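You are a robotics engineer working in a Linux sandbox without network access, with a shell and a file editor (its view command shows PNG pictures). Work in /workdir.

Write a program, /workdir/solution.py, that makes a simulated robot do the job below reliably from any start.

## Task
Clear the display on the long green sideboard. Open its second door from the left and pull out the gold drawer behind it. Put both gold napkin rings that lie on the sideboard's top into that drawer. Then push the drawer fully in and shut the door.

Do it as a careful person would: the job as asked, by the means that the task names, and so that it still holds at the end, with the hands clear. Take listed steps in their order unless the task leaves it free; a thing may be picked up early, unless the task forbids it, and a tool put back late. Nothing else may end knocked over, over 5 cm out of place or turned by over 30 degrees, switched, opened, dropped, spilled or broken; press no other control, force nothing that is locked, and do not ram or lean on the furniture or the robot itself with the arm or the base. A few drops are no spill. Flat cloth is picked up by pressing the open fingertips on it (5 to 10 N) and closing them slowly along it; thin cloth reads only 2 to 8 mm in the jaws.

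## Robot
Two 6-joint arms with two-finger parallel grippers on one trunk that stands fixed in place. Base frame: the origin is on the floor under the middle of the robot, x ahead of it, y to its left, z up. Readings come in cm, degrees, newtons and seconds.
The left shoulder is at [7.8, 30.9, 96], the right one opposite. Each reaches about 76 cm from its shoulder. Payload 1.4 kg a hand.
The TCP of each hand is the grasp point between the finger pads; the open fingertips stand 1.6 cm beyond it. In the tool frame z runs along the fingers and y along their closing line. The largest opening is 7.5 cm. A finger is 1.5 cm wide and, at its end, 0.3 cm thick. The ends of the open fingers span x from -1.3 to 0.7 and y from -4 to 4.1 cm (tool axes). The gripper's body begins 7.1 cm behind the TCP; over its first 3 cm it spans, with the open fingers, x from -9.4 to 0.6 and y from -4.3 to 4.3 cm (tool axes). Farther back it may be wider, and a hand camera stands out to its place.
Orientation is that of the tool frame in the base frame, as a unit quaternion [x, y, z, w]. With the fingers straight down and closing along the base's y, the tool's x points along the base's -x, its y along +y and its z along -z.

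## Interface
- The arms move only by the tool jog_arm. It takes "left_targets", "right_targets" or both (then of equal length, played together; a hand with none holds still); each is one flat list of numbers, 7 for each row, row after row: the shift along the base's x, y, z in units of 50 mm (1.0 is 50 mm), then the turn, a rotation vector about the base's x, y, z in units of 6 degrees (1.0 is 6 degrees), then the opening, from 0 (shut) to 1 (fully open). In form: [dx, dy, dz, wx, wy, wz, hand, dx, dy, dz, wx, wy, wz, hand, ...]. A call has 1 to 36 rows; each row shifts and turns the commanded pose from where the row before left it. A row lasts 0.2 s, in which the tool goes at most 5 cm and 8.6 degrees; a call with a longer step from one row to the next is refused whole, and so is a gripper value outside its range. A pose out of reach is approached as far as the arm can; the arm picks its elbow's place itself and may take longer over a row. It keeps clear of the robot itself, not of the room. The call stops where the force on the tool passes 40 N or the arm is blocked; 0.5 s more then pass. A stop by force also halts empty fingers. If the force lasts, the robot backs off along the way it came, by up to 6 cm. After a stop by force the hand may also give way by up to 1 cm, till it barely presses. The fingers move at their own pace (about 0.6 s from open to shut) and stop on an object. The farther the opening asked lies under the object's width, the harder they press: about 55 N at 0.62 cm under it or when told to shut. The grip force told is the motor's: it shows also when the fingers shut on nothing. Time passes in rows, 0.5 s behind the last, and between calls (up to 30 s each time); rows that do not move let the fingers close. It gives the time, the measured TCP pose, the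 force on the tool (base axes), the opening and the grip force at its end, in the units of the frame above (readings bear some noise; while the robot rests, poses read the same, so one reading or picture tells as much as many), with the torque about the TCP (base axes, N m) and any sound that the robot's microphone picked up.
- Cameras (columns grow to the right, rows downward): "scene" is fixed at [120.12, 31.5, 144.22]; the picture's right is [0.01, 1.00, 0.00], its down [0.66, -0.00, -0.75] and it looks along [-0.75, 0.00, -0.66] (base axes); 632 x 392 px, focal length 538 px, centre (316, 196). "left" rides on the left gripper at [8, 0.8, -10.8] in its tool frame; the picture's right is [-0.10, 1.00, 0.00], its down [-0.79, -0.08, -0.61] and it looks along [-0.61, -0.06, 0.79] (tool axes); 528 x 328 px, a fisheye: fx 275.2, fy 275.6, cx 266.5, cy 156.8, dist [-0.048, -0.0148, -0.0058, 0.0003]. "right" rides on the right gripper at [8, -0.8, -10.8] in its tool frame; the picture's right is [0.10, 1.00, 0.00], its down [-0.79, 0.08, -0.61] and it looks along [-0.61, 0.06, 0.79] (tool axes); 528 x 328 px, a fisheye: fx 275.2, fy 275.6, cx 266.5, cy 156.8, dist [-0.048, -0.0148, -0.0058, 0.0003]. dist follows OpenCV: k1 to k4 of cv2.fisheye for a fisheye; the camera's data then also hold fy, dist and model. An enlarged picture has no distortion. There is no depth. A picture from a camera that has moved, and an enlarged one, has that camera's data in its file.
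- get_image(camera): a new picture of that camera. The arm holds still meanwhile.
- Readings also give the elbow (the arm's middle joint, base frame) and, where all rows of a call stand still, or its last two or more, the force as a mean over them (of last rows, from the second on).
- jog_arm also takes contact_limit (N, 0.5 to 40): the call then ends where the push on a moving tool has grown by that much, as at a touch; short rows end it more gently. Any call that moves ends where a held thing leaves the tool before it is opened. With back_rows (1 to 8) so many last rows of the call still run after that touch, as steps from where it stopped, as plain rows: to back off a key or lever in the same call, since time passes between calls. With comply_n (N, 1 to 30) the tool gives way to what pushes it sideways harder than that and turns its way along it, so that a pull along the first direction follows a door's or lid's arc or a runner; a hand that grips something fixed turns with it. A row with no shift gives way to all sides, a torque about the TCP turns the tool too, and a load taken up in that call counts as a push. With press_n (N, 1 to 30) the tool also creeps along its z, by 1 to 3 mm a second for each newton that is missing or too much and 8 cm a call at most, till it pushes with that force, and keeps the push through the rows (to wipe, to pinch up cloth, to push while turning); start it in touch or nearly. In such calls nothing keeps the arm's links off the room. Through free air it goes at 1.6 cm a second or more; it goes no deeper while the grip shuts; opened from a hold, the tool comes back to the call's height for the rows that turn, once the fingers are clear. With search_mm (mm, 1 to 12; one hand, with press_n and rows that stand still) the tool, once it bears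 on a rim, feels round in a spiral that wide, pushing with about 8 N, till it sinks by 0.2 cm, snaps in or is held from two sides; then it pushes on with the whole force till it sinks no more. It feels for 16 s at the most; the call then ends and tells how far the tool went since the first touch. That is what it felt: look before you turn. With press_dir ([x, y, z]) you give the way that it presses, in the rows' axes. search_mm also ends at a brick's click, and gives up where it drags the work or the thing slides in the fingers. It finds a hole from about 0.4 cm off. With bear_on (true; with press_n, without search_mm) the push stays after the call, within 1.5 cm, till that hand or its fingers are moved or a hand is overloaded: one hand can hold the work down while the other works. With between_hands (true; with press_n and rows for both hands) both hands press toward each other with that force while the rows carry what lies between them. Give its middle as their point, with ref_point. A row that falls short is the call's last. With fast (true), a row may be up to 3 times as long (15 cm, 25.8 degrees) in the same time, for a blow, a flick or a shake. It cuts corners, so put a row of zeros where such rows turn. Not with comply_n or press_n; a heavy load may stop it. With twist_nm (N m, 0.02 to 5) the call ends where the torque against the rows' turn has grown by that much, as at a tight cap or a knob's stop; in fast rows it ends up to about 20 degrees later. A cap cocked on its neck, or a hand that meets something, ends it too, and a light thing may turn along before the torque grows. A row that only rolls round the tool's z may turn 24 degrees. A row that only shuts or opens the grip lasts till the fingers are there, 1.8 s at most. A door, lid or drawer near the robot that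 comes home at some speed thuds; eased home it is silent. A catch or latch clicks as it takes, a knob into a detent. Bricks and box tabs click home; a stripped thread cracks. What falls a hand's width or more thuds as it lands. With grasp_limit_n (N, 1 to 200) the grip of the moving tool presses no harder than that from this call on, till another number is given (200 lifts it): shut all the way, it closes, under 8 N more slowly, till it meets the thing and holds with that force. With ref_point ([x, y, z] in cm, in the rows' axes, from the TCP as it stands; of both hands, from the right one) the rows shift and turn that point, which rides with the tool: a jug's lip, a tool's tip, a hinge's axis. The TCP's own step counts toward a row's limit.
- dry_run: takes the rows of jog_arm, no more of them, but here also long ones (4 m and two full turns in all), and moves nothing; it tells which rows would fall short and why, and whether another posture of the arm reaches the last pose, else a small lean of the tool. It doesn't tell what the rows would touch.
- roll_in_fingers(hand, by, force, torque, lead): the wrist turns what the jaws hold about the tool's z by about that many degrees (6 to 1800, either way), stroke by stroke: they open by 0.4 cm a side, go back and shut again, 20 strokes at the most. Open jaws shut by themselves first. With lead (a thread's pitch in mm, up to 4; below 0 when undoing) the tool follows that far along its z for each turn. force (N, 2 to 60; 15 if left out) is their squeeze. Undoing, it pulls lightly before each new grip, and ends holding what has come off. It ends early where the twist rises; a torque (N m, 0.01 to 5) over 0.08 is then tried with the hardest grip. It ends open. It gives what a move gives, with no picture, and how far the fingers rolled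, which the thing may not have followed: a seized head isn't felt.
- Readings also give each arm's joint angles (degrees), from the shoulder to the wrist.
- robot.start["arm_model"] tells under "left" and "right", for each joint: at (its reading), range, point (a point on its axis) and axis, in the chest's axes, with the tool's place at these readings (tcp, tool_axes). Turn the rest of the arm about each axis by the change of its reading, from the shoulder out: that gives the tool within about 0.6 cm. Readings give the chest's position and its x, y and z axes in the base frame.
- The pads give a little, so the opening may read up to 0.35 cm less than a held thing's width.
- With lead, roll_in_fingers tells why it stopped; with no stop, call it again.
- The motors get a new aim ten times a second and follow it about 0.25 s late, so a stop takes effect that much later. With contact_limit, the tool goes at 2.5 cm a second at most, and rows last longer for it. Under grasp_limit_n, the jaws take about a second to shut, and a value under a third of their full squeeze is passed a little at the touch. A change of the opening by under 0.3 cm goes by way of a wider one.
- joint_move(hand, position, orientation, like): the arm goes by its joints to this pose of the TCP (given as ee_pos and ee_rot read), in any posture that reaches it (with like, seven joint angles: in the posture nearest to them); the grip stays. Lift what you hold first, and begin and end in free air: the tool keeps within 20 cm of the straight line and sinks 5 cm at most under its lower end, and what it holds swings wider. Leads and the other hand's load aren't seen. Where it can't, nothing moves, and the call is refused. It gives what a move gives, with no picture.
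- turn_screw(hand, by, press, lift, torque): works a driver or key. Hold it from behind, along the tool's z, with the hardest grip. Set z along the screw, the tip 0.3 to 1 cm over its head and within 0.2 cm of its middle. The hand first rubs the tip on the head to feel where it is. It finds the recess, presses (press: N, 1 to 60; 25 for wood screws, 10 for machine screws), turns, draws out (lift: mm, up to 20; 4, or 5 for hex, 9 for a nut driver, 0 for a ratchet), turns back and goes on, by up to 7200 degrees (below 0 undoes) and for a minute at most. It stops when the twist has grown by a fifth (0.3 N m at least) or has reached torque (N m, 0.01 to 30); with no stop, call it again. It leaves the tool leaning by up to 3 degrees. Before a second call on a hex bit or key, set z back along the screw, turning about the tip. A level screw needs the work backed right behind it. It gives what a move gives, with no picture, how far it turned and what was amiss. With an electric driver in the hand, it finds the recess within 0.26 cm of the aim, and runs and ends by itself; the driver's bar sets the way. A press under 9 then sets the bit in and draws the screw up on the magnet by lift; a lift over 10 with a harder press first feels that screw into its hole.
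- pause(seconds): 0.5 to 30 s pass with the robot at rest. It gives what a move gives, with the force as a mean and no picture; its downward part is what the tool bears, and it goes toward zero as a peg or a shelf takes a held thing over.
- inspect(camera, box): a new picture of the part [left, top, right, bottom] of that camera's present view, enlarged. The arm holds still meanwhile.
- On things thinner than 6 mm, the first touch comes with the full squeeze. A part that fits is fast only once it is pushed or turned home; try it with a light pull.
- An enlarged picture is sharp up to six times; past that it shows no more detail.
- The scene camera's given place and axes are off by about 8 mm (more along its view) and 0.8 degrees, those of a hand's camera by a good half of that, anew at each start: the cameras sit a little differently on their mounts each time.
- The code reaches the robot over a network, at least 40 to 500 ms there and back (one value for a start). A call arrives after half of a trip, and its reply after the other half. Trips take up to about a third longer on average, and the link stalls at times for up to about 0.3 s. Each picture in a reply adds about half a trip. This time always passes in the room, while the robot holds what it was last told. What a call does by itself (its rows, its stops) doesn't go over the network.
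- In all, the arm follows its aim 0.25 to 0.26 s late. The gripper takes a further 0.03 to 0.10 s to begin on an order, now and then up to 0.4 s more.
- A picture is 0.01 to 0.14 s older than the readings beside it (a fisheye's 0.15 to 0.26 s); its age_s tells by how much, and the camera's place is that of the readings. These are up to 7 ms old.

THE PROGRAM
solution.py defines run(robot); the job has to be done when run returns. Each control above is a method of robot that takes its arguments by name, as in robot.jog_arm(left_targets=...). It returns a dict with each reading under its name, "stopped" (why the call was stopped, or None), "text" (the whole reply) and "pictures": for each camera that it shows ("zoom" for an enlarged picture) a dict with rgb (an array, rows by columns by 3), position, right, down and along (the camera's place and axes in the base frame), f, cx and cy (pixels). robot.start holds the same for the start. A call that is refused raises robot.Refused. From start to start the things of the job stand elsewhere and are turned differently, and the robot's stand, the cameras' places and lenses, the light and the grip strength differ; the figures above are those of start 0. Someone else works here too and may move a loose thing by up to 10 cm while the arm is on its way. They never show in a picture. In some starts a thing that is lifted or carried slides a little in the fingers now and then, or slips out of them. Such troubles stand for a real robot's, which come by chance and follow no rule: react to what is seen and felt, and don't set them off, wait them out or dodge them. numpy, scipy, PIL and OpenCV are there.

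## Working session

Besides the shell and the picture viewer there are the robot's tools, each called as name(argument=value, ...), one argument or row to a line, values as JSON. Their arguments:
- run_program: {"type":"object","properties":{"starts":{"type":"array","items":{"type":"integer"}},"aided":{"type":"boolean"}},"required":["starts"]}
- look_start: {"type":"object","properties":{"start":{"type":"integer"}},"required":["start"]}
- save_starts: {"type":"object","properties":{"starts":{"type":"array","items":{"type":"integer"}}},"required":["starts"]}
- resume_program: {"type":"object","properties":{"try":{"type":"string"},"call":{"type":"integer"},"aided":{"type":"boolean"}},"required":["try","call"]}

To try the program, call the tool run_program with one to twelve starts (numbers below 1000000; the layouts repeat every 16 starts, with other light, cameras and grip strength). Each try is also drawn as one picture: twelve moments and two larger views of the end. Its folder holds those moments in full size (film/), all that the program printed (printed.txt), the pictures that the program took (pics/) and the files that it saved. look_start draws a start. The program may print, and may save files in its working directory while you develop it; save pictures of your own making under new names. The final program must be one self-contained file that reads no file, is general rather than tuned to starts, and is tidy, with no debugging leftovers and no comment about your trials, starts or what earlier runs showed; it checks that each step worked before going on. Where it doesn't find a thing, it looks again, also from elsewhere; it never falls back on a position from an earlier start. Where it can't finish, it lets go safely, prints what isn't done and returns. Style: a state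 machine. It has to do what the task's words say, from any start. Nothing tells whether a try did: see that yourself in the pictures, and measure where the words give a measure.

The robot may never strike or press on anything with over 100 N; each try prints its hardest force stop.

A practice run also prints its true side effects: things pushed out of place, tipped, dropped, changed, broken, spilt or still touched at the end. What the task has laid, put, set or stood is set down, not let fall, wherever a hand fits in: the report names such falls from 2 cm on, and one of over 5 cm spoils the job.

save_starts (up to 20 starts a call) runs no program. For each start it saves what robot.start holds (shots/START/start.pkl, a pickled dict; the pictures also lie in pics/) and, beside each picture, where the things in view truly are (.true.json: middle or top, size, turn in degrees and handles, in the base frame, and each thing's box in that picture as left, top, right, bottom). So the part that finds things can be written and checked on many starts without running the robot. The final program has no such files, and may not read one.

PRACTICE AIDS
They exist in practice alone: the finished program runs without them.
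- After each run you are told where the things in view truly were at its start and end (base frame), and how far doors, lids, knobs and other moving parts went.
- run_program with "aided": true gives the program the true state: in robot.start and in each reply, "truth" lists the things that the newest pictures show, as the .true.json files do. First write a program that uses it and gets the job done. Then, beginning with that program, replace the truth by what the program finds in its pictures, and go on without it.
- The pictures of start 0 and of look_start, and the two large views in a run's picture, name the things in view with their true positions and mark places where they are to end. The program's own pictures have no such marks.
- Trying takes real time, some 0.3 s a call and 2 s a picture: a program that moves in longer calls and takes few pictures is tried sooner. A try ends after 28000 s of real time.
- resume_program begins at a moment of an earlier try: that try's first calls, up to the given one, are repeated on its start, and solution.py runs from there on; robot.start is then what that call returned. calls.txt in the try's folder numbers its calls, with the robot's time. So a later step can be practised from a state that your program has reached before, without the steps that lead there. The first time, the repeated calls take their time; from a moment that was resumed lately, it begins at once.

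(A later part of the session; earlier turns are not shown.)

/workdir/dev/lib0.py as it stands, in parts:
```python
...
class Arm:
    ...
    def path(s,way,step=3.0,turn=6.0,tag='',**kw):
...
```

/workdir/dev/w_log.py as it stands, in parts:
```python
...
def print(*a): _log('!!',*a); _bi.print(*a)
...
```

```bash
cd /workdir && cat src/d_job.py | tail -n +331
```

```text
        arm.grip(2.9)
        deeper = min(0.2 + 0.3 * self.visits["grip_knob"], 1.4)      # at most until the fingertips meet the front
        arm.follow(position + deeper * axes @ [-0.3, 0.0, 0.95], axes, 1.5, contact_limit=18)
        if abs(arm.grip(0.0) - 2 * KNOB_RADIUS) > 0.4:
            raise Trouble("the fingers missed the knob")
        return "pull_drawer"

    def pull_drawer(self):
        """Pull in short legs, each of which counts only if the knob is still between the fingers."""
        room, arm, axes = self.room, self.busy, self.pull_axes
        inward = heading(room.yaw + 90)
        stops = np.linspace(room.drawer, max(self.drawer_travel(), room.drawer), len(axes))
        positions = self.knob_pose(stops, axes)
        for position, turn in zip(positions[1:], axes[1:]):
            before = arm.position
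            stopped = arm.follow(position, turn, 4.0)
            pulled = dot(before - arm.position, inward)
            if arm.width < 2 * KNOB_RADIUS - 0.6:
                room.drawer += pulled / 2
                raise Trouble("the knob slipped out of the fingers")
            room.drawer += pulled
            arm.trim -= np.clip(dot(arm.position - position, inward), 0.0, 0.7) * inward
            if stopped:
                break
        arm.grip(4.5)
        arm.follow(arm.position - 3.5 * arm.axes[:, 2], arm.command_axes, 5.0)
        return "check_drawer_out"

    def check_drawer_out(self):
        """The knob must be seen far enough out. Then the drawer's contents are looked at."""
        room, arm = self.room, self.busy
        drawn = self.eyes.measure_drawer(arm)
        if abs(drawn - room.drawer) > 2:
            room.drawer = max(drawn, 0.0)
        if room.drawer < self.drawer_travel() - 4:
            self.done.discard("pull out the drawer")
            return "grip_knob"
        self.done.add("pull out the drawer")
        if arm.position[2] < DRAWER_RIM_Z:
            arm.follow(arm.position + 8 * UP, arm.command_axes, 8.0)
        self.eyes.survey(self.eyes.look_at(room.drawer_middle(), room.yaw + 90))
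        return "find_rings"

    def push_drawer(self):
        room, plans = self.room, []
        room.rings, room.stowed, room.coasters = [], [], []
        stops = np.linspace(room.drawer + 3, 0.0, 8)
        aside, swing, tilt = grid([-10, -6, 6, 10], np.arange(-45, 46, 15), np.arange(45, 86, 10))
        axes = aim(room.yaw + 90 + swing, tilt)

        def pose(drawn):
            spot = room.point(vectors(KNOB[0] + aside, DRAWER_FRONT_N - drawn, KNOB[2] - 0.6))
            return spot - axes @ [-0.5, 0.0, 1.7]

        for arm in self.arms:
            costs = []
            for drawn in stops:
                with supposing(room, drawer=min(drawn, room.drawer)):
                    costs.append(arm.strain(pose(drawn), axes, 0.0, ("drawer", "drawer floor", "carcass"))
                                 + (swing / 30) ** 2 + ((tilt - 75) / 20) ** 2)
            costs[0] += arm.strain(pose(stops[0] + 3) + 3 * UP, axes, 0.0)
            for choice in np.unique(aside):
                chain, cost = cheapest_chain([np.where(aside == choice, c, np.inf) for c in costs],
                                             [arm.solve(pose(drawn), axes) for drawn in stops], 0.02)
                if len(chain) == len(stops):
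                    plans.append((cost, arm, np.array([pose(d)[k] for d, k in zip(stops, chain)]), axes[chain]))
        if not plans:
            raise Trouble("the drawer's front is out of reach")
        _, arm, positions, axes = min(plans, key=lambda plan: plan[0])
        self.busy, inward = arm, heading(room.yaw + 90)
        arm.travel(positions[0] - 3 * inward + 3 * UP, axes[0], 0.0)
        arm.move(positions[0], axes[0], 5.0)
        arm.settle(positions[0], 0.5)
        try:
            arm.move(positions[1:-1], axes[1:-1], 3.5)
            arm.trim[2] += positions[-2, 2] - arm.position[2]
            self.press_home(arm, positions[-1], axes[-1], inward)
        finally:
            room.drawer = np.clip(dot(positions[-1] - arm.position, inward), 0.0, room.drawer)
        arm.move(arm.position - 6 * inward, speed=6.0)
        return "check_drawer_in"

    def check_drawer_in(self):
        """The knob must be seen as far in as it was before the drawer was pulled."""
        room, (arm, position, axes, shut) = self.room, self.knob_look
        self.busy, ahead = arm, axes[:, 2]
        position = position - room.drawer * heading(room.yaw + 90) * (room.drawer > 1.5)
        arm.travel(position - 3 * ahead, axes, 4.5)
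        arm.move(position, axes, 5.0)
        arm.settle(position, 0.4)
        room.drawer = max(shut - self.eyes.measure_knob(self.eyes.view(arm.name), room.drawer)[1], 0.0)
        arm.move(position - 3 * ahead, axes, 6.0)
        if room.drawer > 0.9:
            return "push_drawer"
        self.done.add("push the drawer in")
        return "shut_door"

    # the rings

    def find_rings(self):
        """Look from one place after another, until a ring is found to pick up or both lie in the drawer.

        A ring that has fallen into the drawer or lies there on its side is picked up too, to be set down flat.
        """
        room = self.room
        for view in self.eyes.viewpoints():
            on_top, inside = ([room.on_floor(ring) for ring in rings] for rings in self.eyes.survey(view))
            room.stowed = apart(room.stowed, [ring for ring in inside if ring.axis[2] < 0.5])
            missing = max(RING_COUNT - len(room.stowed), 0)
            fallen = apart(inside, room.stowed)[:missing]
            seen = (on_top if len(inside) < RING_COUNT else []) + fallen
            room.rings = seen + apart(room.rings, seen)[:max(missing - len(seen), 0)]
            if any(np.isfinite(self.plan_pick(ring).cost) for ring in room.rings):
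                return "pick_ring"
            if fallen:
                print("a ring has fallen into the drawer and cannot be picked up again")
            room.stowed, room.rings = room.stowed + fallen, apart(room.rings, fallen)
            if len(inside) >= RING_COUNT:
                break
        else:
            if len(room.stowed) < RING_COUNT:
                print("a ring is not seen anywhere within reach")
                return "push_drawer"
        self.done.add("put both rings into the drawer")
        return "push_drawer"

    @staticmethod
    def ring_pose(ring, axes, short):
        """The tool with its pads on both sides of a ring and their ends just over the floor.

        At the end of the arm's reach it stays short of that, and so much higher.
        """
        height = ring.centre[2] - half_height(ring.axis) + 0.5 - 1.3 * axes[..., 2, 2] - 1.0 * axes[..., 2, 0]
        grasp = vectors(-0.3 - 0.5 * short, 0.0, 0.3 + short)
        return vectors(*ring.centre[:2], height) - (axes @ grasp[..., None])[..., 0]

    @staticmethod
    def ring_stand_off(ring, sight):
        """From where the ring is looked at with these tool axes: behind the grasp, and over the top's edge."""
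        rise = 4.0 if ring.centre[2] < TOP_Z else 2.0 + 13.0 * np.maximum(0.57 + sight[..., 2, 2:], 0.0)
        return rise * UP - 6.0 * sight[..., 2]

    def plan_pick(self, ring):
        """The best grasp of this ring; its cost is inf if there is none, or after too many tries.

        A grasp that stays too short still serves to look at the ring from near by. After one that
        has failed, another one is preferred.
        """
        room, plans, in_drawer = self.room, [], ring.centre[2] < TOP_Z
        swing, tilt, short = grid(np.arange(-90, 91, 10), np.arange(-15 if in_drawer else 0, 76, 3),
                                  [0.0] if in_drawer else [0.0, 0.4, 0.8, 1.1, 2.2, 3.5])
        tries = sum(gap_between(place, ring.centre) < 3 for place in self.tried)
        failed = [grasp.axes for grasp in self.failed if gap_between(grasp.ring.centre, ring.centre) < 3]
        for arm in self.arms:
            yaw = arm.bearing(ring.centre) + swing
            axes, sight = aim(yaw, tilt), aim(yaw, np.minimum(tilt, 60))
            position, stand_off = self.ring_pose(ring, axes, short), self.ring_stand_off(ring, sight)
            cost = (swing / 40) ** 2 + 12 * short + 100 * np.maximum(short - 0.8, 0) + 3 * in_drawer * arm.parked
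            cost += sum(15 * np.exp(-((axes - before) ** 2).sum((1, 2)) / 0.6) for before in failed)
            if ring.axis[2] > 0.5:
                cost += ((tilt - 30) / 14) ** 2
            else:
                cost += 200 * (axes[..., 1] @ ring.axis) ** 2 + np.minimum(abs(tilt), abs(tilt - 60) + 6) / 2
            with supposing(room, rings=[other for other in room.rings if other is not ring]):
                floors, lift = ("top", "drawer floor", "coaster"), 4 * UP - heading(yaw) / 2
                cost += arm.strain(position, axes, RING_OPENING, floors)
                for away, turn in ((lift, axes), (stand_off / 2, sight), (stand_off, sight)):
                    cost += arm.strain(position + away, turn, RING_OPENING) / 3
                if in_drawer:       # no wall may stand between the fingers, nor hide the ring
                    cost += sum(arm.strain(position, axes, opening, floors) for opening in (2.5, 4.6, RING_OPENING))
                    usable = np.isfinite(cost)
                    cameras = (position + 0.4 * stand_off + sight @ CAMERA)[usable, None]
                    foot = ring.centre + circle(RING_RADIUS + 0.4, 12) - 0.5 * UP
                    cost[usable] += 60 * (~room.in_sight(cameras, foot)).mean(1)
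            k = cost.argmin()
            plans.append(Grasp(cost[k] + (8 * tries if tries < 7 else np.inf), ring, arm, axes[k], sight[k], short[k]))
        return min(plans, key=lambda plan: plan.cost)

    def pick_ring(self):
        grasp = min(map(self.plan_pick, self.room.rings), key=lambda plan: plan.cost)
        if not np.isfinite(grasp.cost):
            raise Trouble("a ring is out of reach")
        self.busy = grasp.arm
        self.tried.append(grasp.ring.centre)
        try:
            return self.reach_for(*grasp[1:])
        except Trouble:
            self.failed.append(grasp)
            raise

    def reach_for(self, ring, arm, axes, sight, short):
        """Look at the ring from ever nearer and grip it. If it lies otherwise than thought, plan anew."""
        room, stand_off = self.room, self.ring_stand_off(ring, sight)
        position = self.ring_pose(ring, axes, short)
        leeway = 2.0 if arm.solve(position, axes)[2] > 35 and ring.centre[2] > TOP_Z else 0.8
        arm.travel(position + stand_off, sight, RING_OPENING)
        room.rings = [other for other in room.rings if other is not ring]
        seen = self.eyes.measure_ring(arm, ring, 0.15)
        if gap_between(seen.centre, ring.centre) > leeway or abs(seen.axis @ ring.axis) < 0.9 or short > 1.5:
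            room.rings = room.rings + [room.on_floor(seen)]
            return "pick_ring"
        position = self.ring_pose(seen, axes, short) + 0.45 * stand_off
        arm.move(position, sight, 6.0)
        arm.settle(position, 0.4)
        ring = self.eyes.measure_ring(arm, seen, 0.05)
        if gap_between(seen.centre, ring.centre) > 2.0:
            raise Trouble("the ring has moved")
        position = self.ring_pose(ring, axes, short)
        if arm.follow(position, axes, 2.5, contact_limit=22):
            arm.creep(position, axes)
        else:
            arm.settle(position, 0.4, 2)
        if np.linalg.norm(arm.position - position) > 1.3:
            raise Trouble("the fingers did not get around the ring")
        if not 2.0 < arm.grip(0.0) < 5.2:
            arm.grip(RING_OPENING)
            raise Trouble("the fingers missed the ring")
        self.held = Ring(arm.axes.T @ (ring.centre - arm.position) * [1, 0, 1], arm.axes.T @ ring.axis)
        return "stow_ring"

    def plan_stow(self, arm):
        """A free place in the drawer, as the pose that sets the held ring down there as flat as can be."""
        room, held = self.room, self.held
        gripped = np.degrees(np.arctan2(-arm.axes[2, 0], -arm.axes[2, 2]))
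        u, depth, swing, tilt = grid(np.arange(12, 30, 2.1), np.arange(5, 14, 1.5), np.arange(-60, 61, 15),
                                     [t for t in gripped + np.arange(-60, 61, 10) if -17 < t < 66])
        spots = room.point(vectors(u, DRAWER_FRONT_N - room.drawer + depth, DRAWER_FLOOR_Z))
        axes = aim(arm.bearing(spots) + swing, tilt)
        spots[:, 2] += half_height(axes @ held.axis)
        positions = spots - axes @ held.centre
        above = positions + (TOP_Z + 4 - DRAWER_FLOOR_Z) * UP
        cost = arm.strain(positions + 0.4 * UP, axes, 6.0, ("drawer floor",))
        cost += (arm.strain(above, axes, 5.0) + arm.strain((positions + above) / 2, axes, 5.0)) / 2
        gaps = distances(spots, [s for s in room.solids() if s[0] in ("ring", "coaster", "drawer")]).min(1)
        gaps = np.minimum(gaps, TOP_EDGE_N - room.local(spots)[:, 1])
        cost += np.where(gaps > RING_RADIUS + 0.8, np.maximum(5.5 - gaps, 0) ** 2, np.inf)
        cost += np.maximum(np.abs(u - np.mean(DRAWER_U)) - 4.0, 0) ** 2
        lean = np.degrees(np.arccos(np.minimum(np.abs(axes @ held.axis)[:, 2], 1.0)))
        cost += (np.minimum(lean, 60) / 8) ** 2 + (swing / 40) ** 2 + gap_between(above, arm.position) / 15
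        k = cost.argmin()
        if not np.isfinite(cost[k]):
            raise Trouble("no free place in the drawer is in reach")
        return spots[k], positions[k], axes[k]

    def plan_carry(self, arm, goal, goal_axes):
        """Poses that keep the ring low and over the top or the drawer, up to just above the goal."""
        room, plans = self.room, []
        u, n, z = room.local(arm.position)
        inward = -heading(arm.bearing(arm.position)) * (arm.joints[2] < 30)
        for lift in (4.0, 6.5, 9.0, 14.0, 17.0):
            corners = [arm.position + lift * UP + inward, np.r_[goal[:2], z + lift]]
            if z > TOP_Z:
                corners.insert(1, room.point([np.clip(u, 6.0, 35.0), np.clip(n, 6.0, 9.0), z + lift]))
            share = np.r_[0.0, np.cumsum(np.linalg.norm(np.diff(corners, axis=0), axis=1) + 0.01)]
            t = np.linspace(0.0, 1.0, 15)
            positions = vectors(*(np.interp(t * share[-1], share, c) for c in np.transpose(corners)))
            turn = np.radians(turn_between(arm.axes, goal_axes))
            axes = Rotation.from_rotvec(np.outer(t, turn)).as_matrix() @ arm.axes
            joints = arm.solve(positions - 1.2 * UP, axes)
            beyond = np.maximum(np.maximum(JOINT_LOW + 3 - joints, joints - JOINT_HIGH + 3), 0).max()
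            gap = arm.clearance(joints, 4.4, arm.other.joints).min()
            plans.append((lift + 10 * max(1.5 - gap, 0) + beyond, positions, axes))
        return min(plans, key=lambda plan: plan[0])[1:]

    def stow_ring(self):
        arm = self.busy
        spot, goal, goal_axes = self.plan_stow(arm)
        positions, axes = self.plan_carry(arm, goal, goal_axes)
        arm.trim = np.zeros(3)
        arm.move(positions[0], axes[0], 6.0)
        arm.move(np.vstack([positions[1:], goal + 2 * UP]), np.concatenate([axes[1:], [goal_axes]]), 10.0)
        arm.settle(goal + 2 * UP, 0.7, 1)
        arm.follow(goal - 0.8 * UP, goal_axes, 2.5, contact_limit=15)
        if arm.position[2] > goal[2] + 1.0:
            arm.follow(goal - 1.2 * UP, goal_axes, 2.0, contact_limit=22)
        if arm.width < 1.5:
            raise Trouble("the ring slipped out of the fingers")
        arm.grip(arm.width + 1.6)
        self.held = None
        self.room.stowed.append(Ring(spot, UP))
        arm.move(goal + 11 * UP, goal_axes, 8.0)
        return "check_ring"

    def check_ring(self):
        """Look where the ring that was set down has come to rest."""
        room = self.room
        spot, along = room.stowed[-1].centre, heading(room.yaw)
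        for view in self.eyes.looks_at([spot, spot - 6 * along, spot + 6 * along]):
            _, inside = self.eyes.survey(view)
            if len(room.stowed) > 1 and len(inside) < len(room.stowed):
                inside = apart(inside, room.stowed[:-1])
            if inside:
                room.stowed[-1] = room.on_floor(min(inside, key=lambda seen: gap_between(seen.centre, spot)))
                return "find_rings"
        room.stowed.pop()
        raise Trouble("the ring is not seen in the drawer")


def run(robot):
    Job(robot).run()
```

```bash
cd /workdir && ls runs/044_start960922/pics | tr '\n' ' ' && python3 - <<'E'
import glob,cv2,numpy as np,os
fs=sorted(glob.glob('runs/044_start960922/pics/*.png'))
fs=[f for f in fs if int(os.path.basename(f)[:3])>=0]
print(len(fs))
fs=fs[-18:-2]
ims=[]
for f in fs:
    im=cv2.resize(cv2.imread(f),(480,300)); cv2.putText(im,os.path.basename(f),(4,16),0,0.55,(0,255,255),1); ims.append(im)
while len(ims)%4: ims.append(np.zeros_like(ims[0]))
cv2.imwrite('v/b.png',np.vstack([np.hstack(ims[i:i+4]) for i in range(0,len(ims),4)]))
E
```

```text
000_left.json 000_left.png 000_right.json 000_right.png 000_scene.json 000_scene.png 002_scene.json 002_scene.png 007_scene.json 007_scene.png 010_left.json 010_left.png 015_left.json 015_left.png 029_left.json 029_left.png 046_left.json 046_left.png 052_right.json 052_right.png 057_right.json 057_right.png 064_right.json 064_right.png 081_right.json 081_right.png 086_right.json 086_right.png 088_right.json 088_right.png 093_left.json 093_left.png 097_left.json 097_left.png 101_left.json 101_left.png 109_left.json 109_left.png 113_left.json 113_left.png 118_left.json 118_left.png 132_left.json 132_left.png 134_left.json 134_left.png 137_left.json 137_left.png 142_left.json 142_left.png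 157_left.json 157_left.png 159_left.json 159_left.png 177_right.json 177_right.png 194_left.json 194_left.png 29
```

View /workdir/v/b.png

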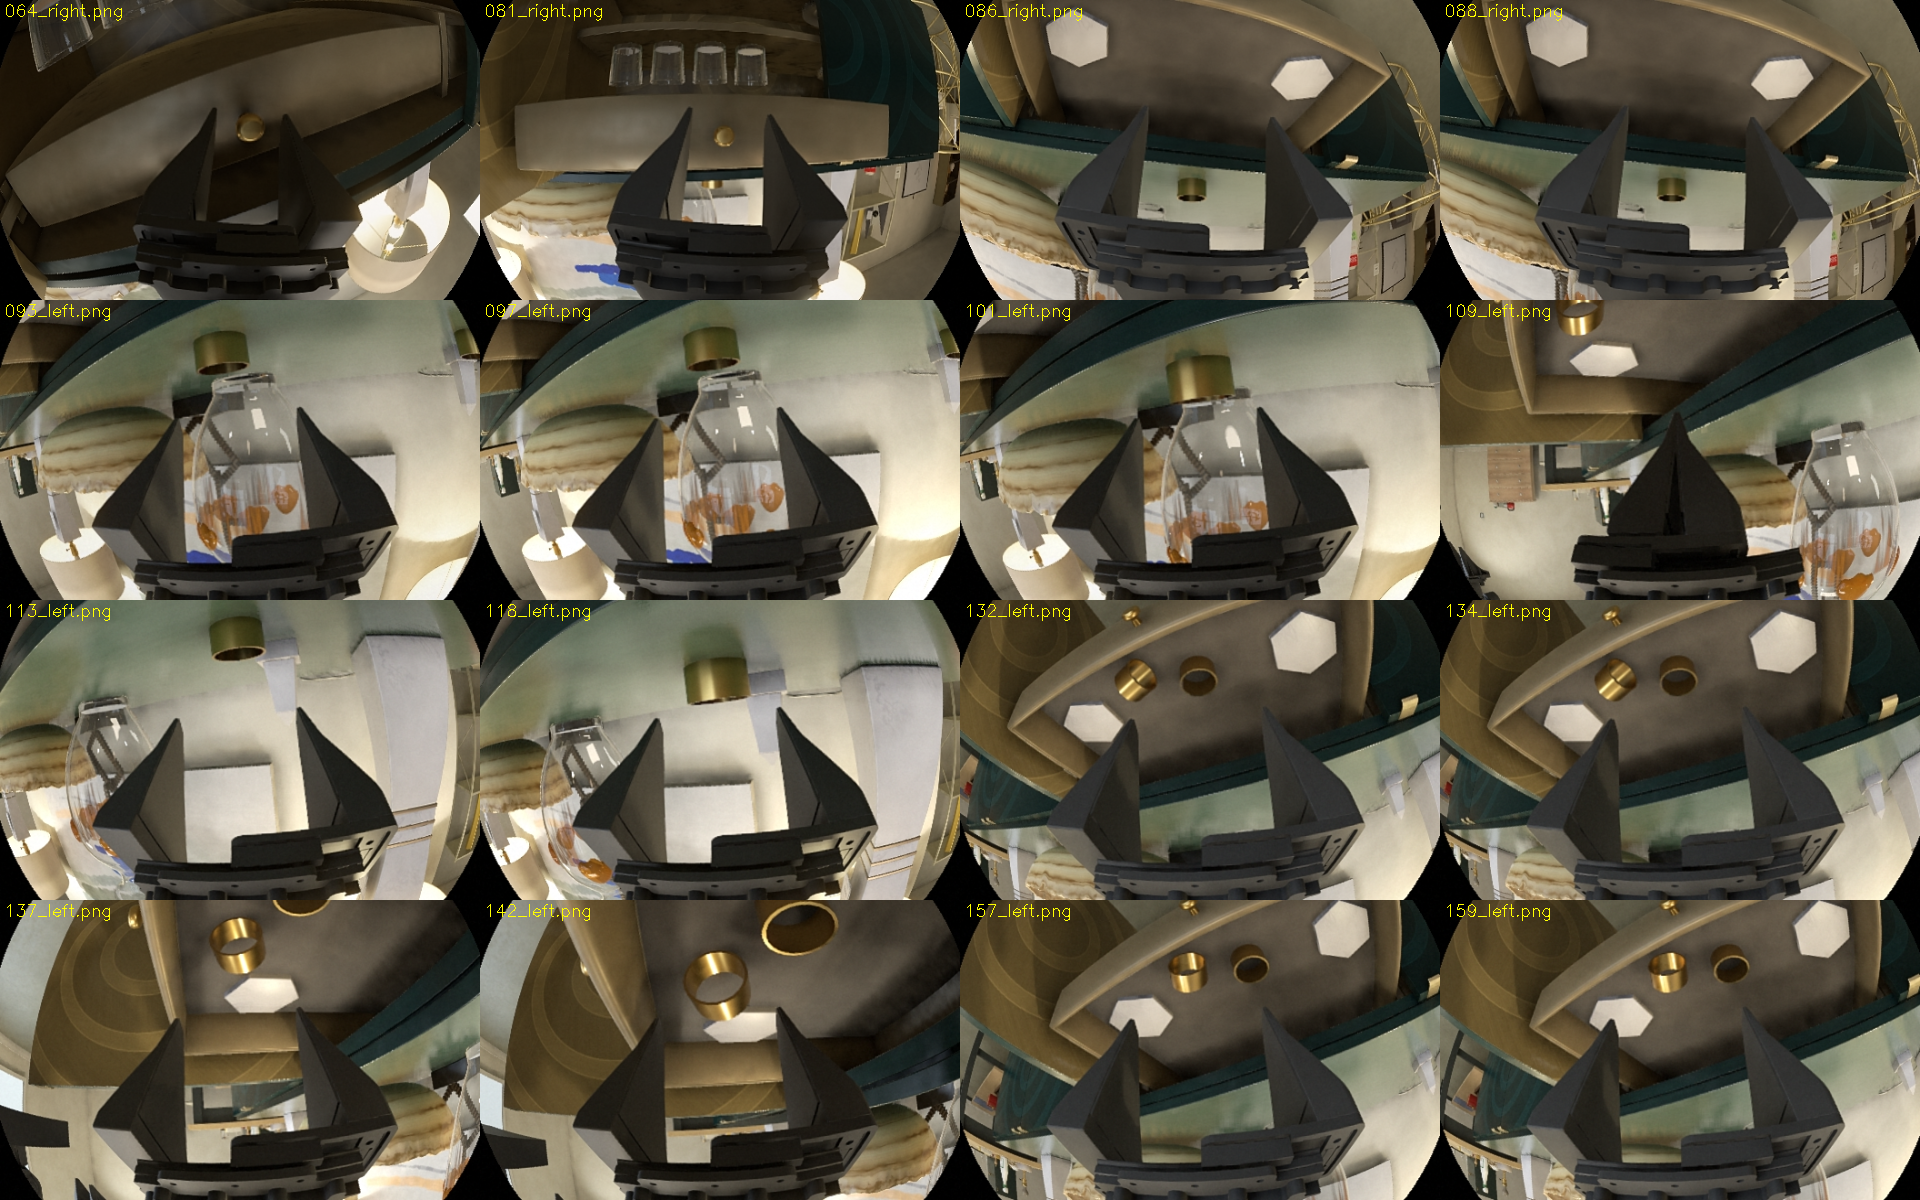

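```bash
cd /workdir && cat src/c_eyes.py; ls dev; cat dev/mk.sh dev/resume.py
```

```text
class Eyes:
    """Takes pictures and finds the things of the job in them."""

    def __init__(self, robot, room, arms):
        self.robot, self.room, self.arms = robot, room, arms
        self.scene_origin = None
        self.mounts = {arm.name: (0.0, np.zeros(3)) for arm in arms}    # how sure; the camera's offset

    # taking pictures

    def view(self, camera):
        """A new picture, with its camera put right: a hand's by the fingers, the scene's by the sideboard."""
        reply = self.robot.pause(seconds=0.5)
        view = View(self.robot.get_image(camera=camera)["pictures"][camera])
        if camera == "scene" and self.scene_origin is not None:
            view.position += self.room.origin - self.scene_origin
        for arm in self.arms:
            arm.read(reply)
            if arm.name == camera:
                if self.mounts[camera][0] < 0.85 and arm.width > 4:
                    self.mounts[camera] = max(self.mounts[camera], view.fit_fingers(arm), key=lambda fit: fit[0])
                view.position += arm.axes @ self.mounts[camera][1]
        return view

    def look_at(self, point, facing=None):
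        """Bring a hand's camera over the point, if it can be done looking the way that facing gives."""
        swing, tilt, distance = grid(np.arange(-75, 76, 15), np.arange(0, 51, 10), [24, 29, 35])
        plans = []
        for arm in self.arms:
            yaw = arm.bearing(point) + swing
            axes = aim(yaw, tilt)
            eye = point - distance[:, None] * (axes @ CLEAR_SIGHT)
            position = eye - axes @ CAMERA
            cost = np.where(self.room.in_sight(eye, point), arm.strain(position, axes, FULL_OPENING), np.inf)
            cost += (tilt / 15) ** 2 + ((distance - 29) / 6) ** 2 + 6 * arm.parked
            cost += np.linalg.norm(arm.solve(position, axes) - arm.joints, axis=1) / 40
            if facing is not None:
                cost += 5 * (1 - np.cos(np.radians(yaw - facing)))
            plans.append((cost.min(), arm, position[cost.argmin()], axes[cost.argmin()]))
        cost, arm, position, axes = min(plans, key=lambda plan: plan[0])
        if not np.isfinite(cost):
            raise Trouble("no camera can be brought to look there")
        arm.travel(position, axes, FULL_OPENING)
        return self.view(arm.name)

    def looks_at(self, points, facing=None):
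        for point in points:
            try:
                yield self.look_at(point, facing)
            except Trouble:
                continue

    def viewpoints(self):
        """Pictures of the top and the drawer from ever more places, the handiest first."""
        room = self.room
        for arm in self.arms:
            if not arm.parked:
                yield self.view(arm.name)
        yield self.view("scene")
        for arm in self.arms:
            arm.park()
        yield self.view("scene")
        middle, along = room.drawer_middle(), heading(room.yaw)
        yield from self.looks_at([middle, *room.point([(u, 13.0, TOP_Z + 1) for u in (12, -10, 32)]),
                                  middle - 15 * along, middle + 15 * along,
                                  *room.point([(u, 26.0, TOP_Z + 1) for u in (0, -15)])], room.yaw + 90)

    # the furniture

    def fit_pull(self, view, origin, yaw, u=0.0):
        """Where the origin would have to be for a pull to lie as it is seen, and how well it shows."""
        shift, score = view.fit(view.light, [origin + turned(pull_shape(u), yaw)], 1.2, 0.5, 0.0)
        middle = turned(PULL + [u, 0, 0], yaw)
        return view.at_height(origin + middle + shift, PULL[2]) - middle, score

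    def find_front(self, camera):
        """Find the sideboard by the edge of its top and its leftmost pair of pulls."""
        view, fronts = self.view(camera), []
        for origin, yaw in pull_pairs(view):
            yaw, edge = fit_edge(view, origin, yaw, 12.0)
            (origin, second), (again, first) = (self.fit_pull(view, origin, yaw, u) for u in (0.0, -PULL_SPACING))
            near = min(gap_between(arm.foot, origin) for arm in self.arms) < 85
            if near and edge > 0.35 and min(first, second) > 0.65 and gap_between(origin, again) < 1.5:
                fronts.append((dot(origin, heading(yaw)), (origin + again) / 2, yaw))
        if fronts:
            _, self.room.origin, self.room.yaw = min(fronts, key=lambda front: front[0])
            self.scene_origin = self.room.origin if camera == "scene" else None
        return bool(fronts)

    def measure_pulls(self, arm):
        """How far the door's pull lies, to this hand, from where it was thought to be.

        Its range is told by how far from the first door's pull it shows.
        """
        room, view = self.room, self.view(arm.name)
        pulls = np.array([room.on_door(PULL, room.door), room.point(PULL - [PULL_SPACING, 0, 0])])
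        shapes = room.on_door(pull_shape(0.0), room.door), room.point(pull_shape(-PULL_SPACING))
        fits = []
        for seed in view.blobs(view.light, pulls[0] + patch(7.0, 0.4) @ view.frame(pulls[0]), 1.6, 0.2, most=4):
            shifts, scores = zip(*(view.fit(view.light, [shape + seed - pulls[0]], 1.4, 0.8, 0.2) for shape in shapes))
            fits.append((min(scores), pulls + seed - pulls[0] + shifts))
        score, seen = max(fits, key=lambda fit: fit[0], default=(0.0, None))
        if score < 0.55:
            raise Trouble("the door's pull is not seen")
        scale = view.angle_between(*(pulls - pulls[0] + seen[0])) / view.angle_between(*seen)
        return view.position + scale * (seen[0] - view.position) - pulls[0]

    def front_in(self, view):
        """The sideboard's origin and heading as this view shows them by the first door's pull, or None."""
        room, offset = self.room, PULL - [PULL_SPACING, 0, 0]
        for seed in view.blobs(view.light, room.point(offset + patch(5.0, 0.4) * [0.7, 1, 1]), 1.7, 0.3, most=2):
            yaw = room.yaw
            for sweep in (12.0, 3.0):
                origin, score = self.fit_pull(view, seed - turned(offset, yaw), yaw, -PULL_SPACING)
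                seed = origin + turned(offset, yaw)
                yaw, edge = fit_edge(view, origin, yaw, sweep)
            if score > 0.55 and edge > 0.2:
                return seed - turned(offset, yaw), yaw
        return None

    def door_angle(self, view):
        """The door's angle by its pull; None if that is not seen.

        A small angle can only be told against the first door's pull in the same picture, and both shine alike.
        """
        room = self.room
        front = self.front_in(view)
        origin, yaw = front or (room.origin, room.yaw)
        with supposing(room, origin=origin, yaw=yaw):
            def angle_of(point):
                u, n, _ = room.local(point) - HINGE
                return np.degrees(np.arctan2(-n, -u) - np.arctan2(HINGE[1] - PULL[1], HINGE[0]))

            def shine(point):
                return view.sample(view.light, point + circle(0.6, 8)).mean()

            dull = shine(room.point(PULL - [PULL_SPACING, 0, 0])) - 0.5 if front else -np.inf
            angles, outward = grid(np.arange(-2.0, 103.0, 0.5), np.arange(-3.0, 3.1, 0.5))
            fits = []
            for seed in view.blobs(view.light, room.on_door(PULL + vectors(outward, 0, 0), angles), 1.7, 0.08):
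                facing = yaw + angle_of(seed)
                seen, score = self.fit_pull(view, seed - turned(PULL, facing), facing)
                pull = seen + turned(PULL, facing)
                if score > 0.5 and (angle_of(pull) > 8 or shine(pull) > dull):
                    fits.append((score, angle_of(pull)))
        return max(fits)[1] if fits and (front or max(fits)[1] > 8) else None

    def measure_door(self):
        """The door's angle, looked for first where the door is thought to be."""
        room = self.room
        guesses = [room.door] + sorted([5.0, 25.0, 45.0, 65.0, 85.0], key=lambda angle: abs(angle - room.door))
        for guess in guesses:
            shut = guess < 10       # then both pulls and the top's edge have to be in the picture
            point = room.on_door(PULL - [shut * PULL_SPACING / 2, 0, 0], guess)
            for view in self.looks_at([point], room.yaw + 90 if shut else None):
                angle = self.door_angle(view)
                if angle is not None:
                    return angle
        raise Trouble("the door is not seen")

    def measure_knob(self, view, drawn):
        """Where the view shows the knob, in the sideboard's frame, if the drawer is about so far out."""
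        knob = self.room.knob_at(drawn)
        shine, fits = view.gold + 0.5 * view.light, []
        for seed in view.blobs(shine, knob + patch(4.0, 0.25) @ view.frame(knob), KNOB_RADIUS, 0.02, most=4):
            seed = seed + view.fit(shine, [seed + ball_shape(KNOB_RADIUS - 0.01)], 0.5, 0.5)[0]
            score = view.fit(view.gold, [seed + ball_shape(KNOB_RADIUS)], 0.1, 0.2, 0.03)[1]
            fits.append((score - 0.04 * np.linalg.norm(seed - knob), seed))
        score, knob = max(fits, key=lambda fit: fit[0], default=(0.0, None))
        if score < 0.45:
            raise Trouble("the drawer's knob is not seen")
        return self.room.local(knob)

    def measure_drawer(self, arm):
        """How far out the drawer is: as this hand sees it from where it stands, or else from above."""
        room = self.room
        with suppress(Trouble):
            return room.knob[1] - self.measure_knob(self.view(arm.name), room.drawer)[1]
        arm.retreat()
        for drawn in np.linspace(room.drawer, 0.0, 5):
            with suppress(Trouble):
                view = self.look_at(room.knob_at(drawn), room.yaw + 90)
                return room.knob[1] - self.measure_knob(view, drawn)[1]
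        raise Trouble("the drawer's knob is not seen")

    # loose things

    def top_places(self, height):
        room = self.room
        places = room.point(vectors(*grid(np.arange(-35, 50, 0.8), np.arange(TOP_EDGE_N, 36, 0.8)), TOP_Z + height))
        return places[distances(places, [s for s in room.solids() if s[0] in ("lamp", "bowl")]).min(1) > 1]

    def drawer_places(self, height):
        u, n = grid(np.arange(*DRAWER_U, 0.8), np.arange(DRAWER_FRONT_N - self.room.drawer + 1, 14, 0.8))
        return self.room.point(vectors(u, n, DRAWER_FLOOR_Z + height))

    def fit_ring(self, view, seed, depth=0.15):
        """The ring at this place, with its score.

        A flat ring mirrors what it stands on and looks darker than that; one on its side shines.
        """
        close = view.lens is not None
        shift, score = view.fit(view.gold, [seed + ring_shape(UP)], 1.6 if close else 1.0, 0.3, depth * close)
        best = score, Ring(seed + shift, UP)
        around = circle(RING_RADIUS, 16)[:, :2] @ view.frame(seed)[:2]
        ring, ground = (np.ma.median(np.ma.masked_invalid(
            [view.sample(view.light, seed + shift + size * around) for size in sizes]))
            for sizes in ((0.3, 0.55, 0.8), (1.45, 1.8)))
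        if close and score > 0.35 and ring > ground - 0.06:
            centre, yaw = view.at_height(seed + shift, seed[2] + 0.5), 90.0
            for turns in (np.arange(-90, 90, 22.5), (-8, 0, 8)):
                fits = [(*view.fit(view.gold, [centre + ring_shape(heading(yaw + turn))], 1.0, 0.3), yaw + turn)
                        for turn in turns]
                shift, lying, yaw = max(fits, key=lambda fit: fit[1])
            if lying > max(score + 0.07, 0.68):
                best = lying, Ring(centre + shift, heading(yaw))
        return best

    def rings_among(self, view, places):
        """The rings that are seen at any of these places on a floor, as they lie to the camera."""
        room, rings = self.room, []
        floor = room.floor_under(places[0])
        seeds = view.blobs(view.gold, places, RING_RADIUS, 0.12, most=8)
        seeds = [seed for seed in seeds if room.in_sight(view.position, seed + UP)]
        for score, ring in sorted((self.fit_ring(view, seed) for seed in seeds[:4]), key=lambda fit: -fit[0]):
            if view.lens is None:
                ring = Ring(view.at_height(ring.centre, floor + RING_HEIGHT / 2), UP)
            if score > 0.55 and room.lies_on(floor, ring) and all(
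                    gap_between(ring.centre, view.at_height(other.centre, ring.centre[2])) > 3.2 for other in rings):
                rings.append(ring)
        return rings

    def measure_ring(self, arm, ring, depth):
        """The ring as it lies to this hand; its range may be off by about that share."""
        room, view, fits = self.room, self.view(arm.name), []
        self.note_ornament(view)
        places = ring.centre + patch(3.5, 0.35) @ view.frame(ring.centre)
        for seed in view.blobs(view.gold, places, RING_RADIUS, 0.1, most=2):
            score, seen = self.fit_ring(view, seed, depth)
            gap = gap_between(seen.centre, ring.centre)
            if score > 0.38 and gap < 4.0 and room.lies_on(room.floor_under(ring.centre), seen):
                fits.append((score - 0.05 * gap, seen))
        if not fits:
            raise Trouble("the ring is not seen where it lay")
        return max(fits, key=lambda fit: fit[0])[1]

    def note_ornament(self, view):
        room, fits = self.room, []
        for seed in view.blobs(view.pale, self.top_places(2.5), 2.6, 0.02, most=5):
            shape = seed - 2.5 * UP + turned(obelisk_shape(), room.yaw)
            shift, score = view.fit(view.pale, [shape], 1.5, 0.06, 0.0)
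            if score > 0.65 and room.in_sight(view.position, seed):
                fits.append((score, view.at_height(seed + shift, seed[2])))
        if fits:
            room.ornaments = [max(fits, key=lambda fit: fit[0])[1]]

    def note_coasters(self, view):
        room = self.room
        for seed in view.blobs(view.pale, self.drawer_places(0.8), 4.0, 0.03, most=3):
            shift, score = view.fit(view.light, [seed + circle(4.6)], 1.5, 0.4, 0.0)
            if score > 0.5 and room.in_sight(view.position, seed):
                seed = view.at_height(seed + shift, seed[2])
                room.coasters = [other for other in room.coasters if gap_between(other, seed) > 7] + [seed]

    def survey(self, view):
        """The rings that the view shows on the top and in the drawer; notes the other loose things too."""
        self.note_ornament(view)
        on_top = self.rings_among(view, self.top_places(RING_HEIGHT / 2))
        if self.room.drawer < 10:
            return on_top, []
        self.note_coasters(view)
        return on_top, self.rings_among(view, self.drawer_places(RING_HEIGHT / 2))
c_truth.py
chk.sh
closelooks.pkl
crop.py
e1.py
e2.py
e3.py
e4.py
fake.py
final_1.py
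final_2.py
final_3.py
final_4.py
last.py
lib0.py
m1.py
m2.py
m3.py
mk.sh
model.py
mont.py
part.sh
pics.py
pk.py
reach.py
resume.py
routes.pkl
show.py
sub.py
sum.sh
t1.py
t9.py
t_back.py
t_body.py
t_cal.py
t_chain.py
t_door.py
t_door2.py
t_door3.py
t_env.py
t_f1.py
t_f2.py
t_f3.py
t_f4.py
t_f5.py
t_feat.py
t_feat2.py
t_feat3.py
t_front.py
t_grips.py
t_hand.py
t_inpick.py
t_k2.py
t_knob.py
t_knob2.py
t_lamp.py
t_look.py
t_moved.py
t_mr.py
t_mr2.py
t_mr3.py
t_mr4.py
t_obel.py
t_plan.py
t_pull.py
t_ring.py
t_roll.py
t_route.py
t_routes.py
t_surv.py
t_tip.py
t_top.py
t_wide.py
view0.py
vis.py
w_log.py
x_drop.py
x_lay.py
x_lay2.py
x_rest.py
#!/bin/bash
cd /workdir
case $1 in
 dev) cat src/a_head.py src/b_arm.py src/c_view.py src/c_eyes.py src/d_job.py dev/w_log.py $2 > solution.py;;
 final) cat src/a_head.py src/b_arm.py src/c_view.py src/c_eyes.py src/d_job.py > solution.py;;
esac
python3 -c "import ast;ast.parse(open('solution.py').read())"
# resume.py run call body.py : builds solution.py that restores the room of that moment and runs the body
import sys,glob,pickle,os,subprocess,numpy as np
r,n,body=sys.argv[1],int(sys.argv[2]),sys.argv[3]
f=[f for f in sorted(glob.glob(f'/workdir/runs/{r}/v*.pkl')) if int(os.path.basename(f)[1:4])<=n][-1]
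d=pickle.load(open(f,'rb'))
s=f'''
from numpy import array
def run(robot):
    global _J
    _J=J=Job(_Spy(robot)); room=J.room; vars(room).update({d['room']!r})
    room.rings=[Ring(*x) for x in room.rings]; room.stowed=[Ring(*x) for x in room.stowed]
    J.eyes.scene_origin={d['scene_origin']!r}
    L,R=J.arms
    for a in J.arms: a.parked=bool(np.abs(a.joints-a.home).max()<8)
    try:
'''+''.join('        '+l for l in open(body))+'''
    except Exception: print(_tb.format_exc()[-900:])
'''
open('/tmp/extra.py','w').write(s); subprocess.run(['/workdir/dev/mk.sh','dev','/tmp/extra.py'])
```

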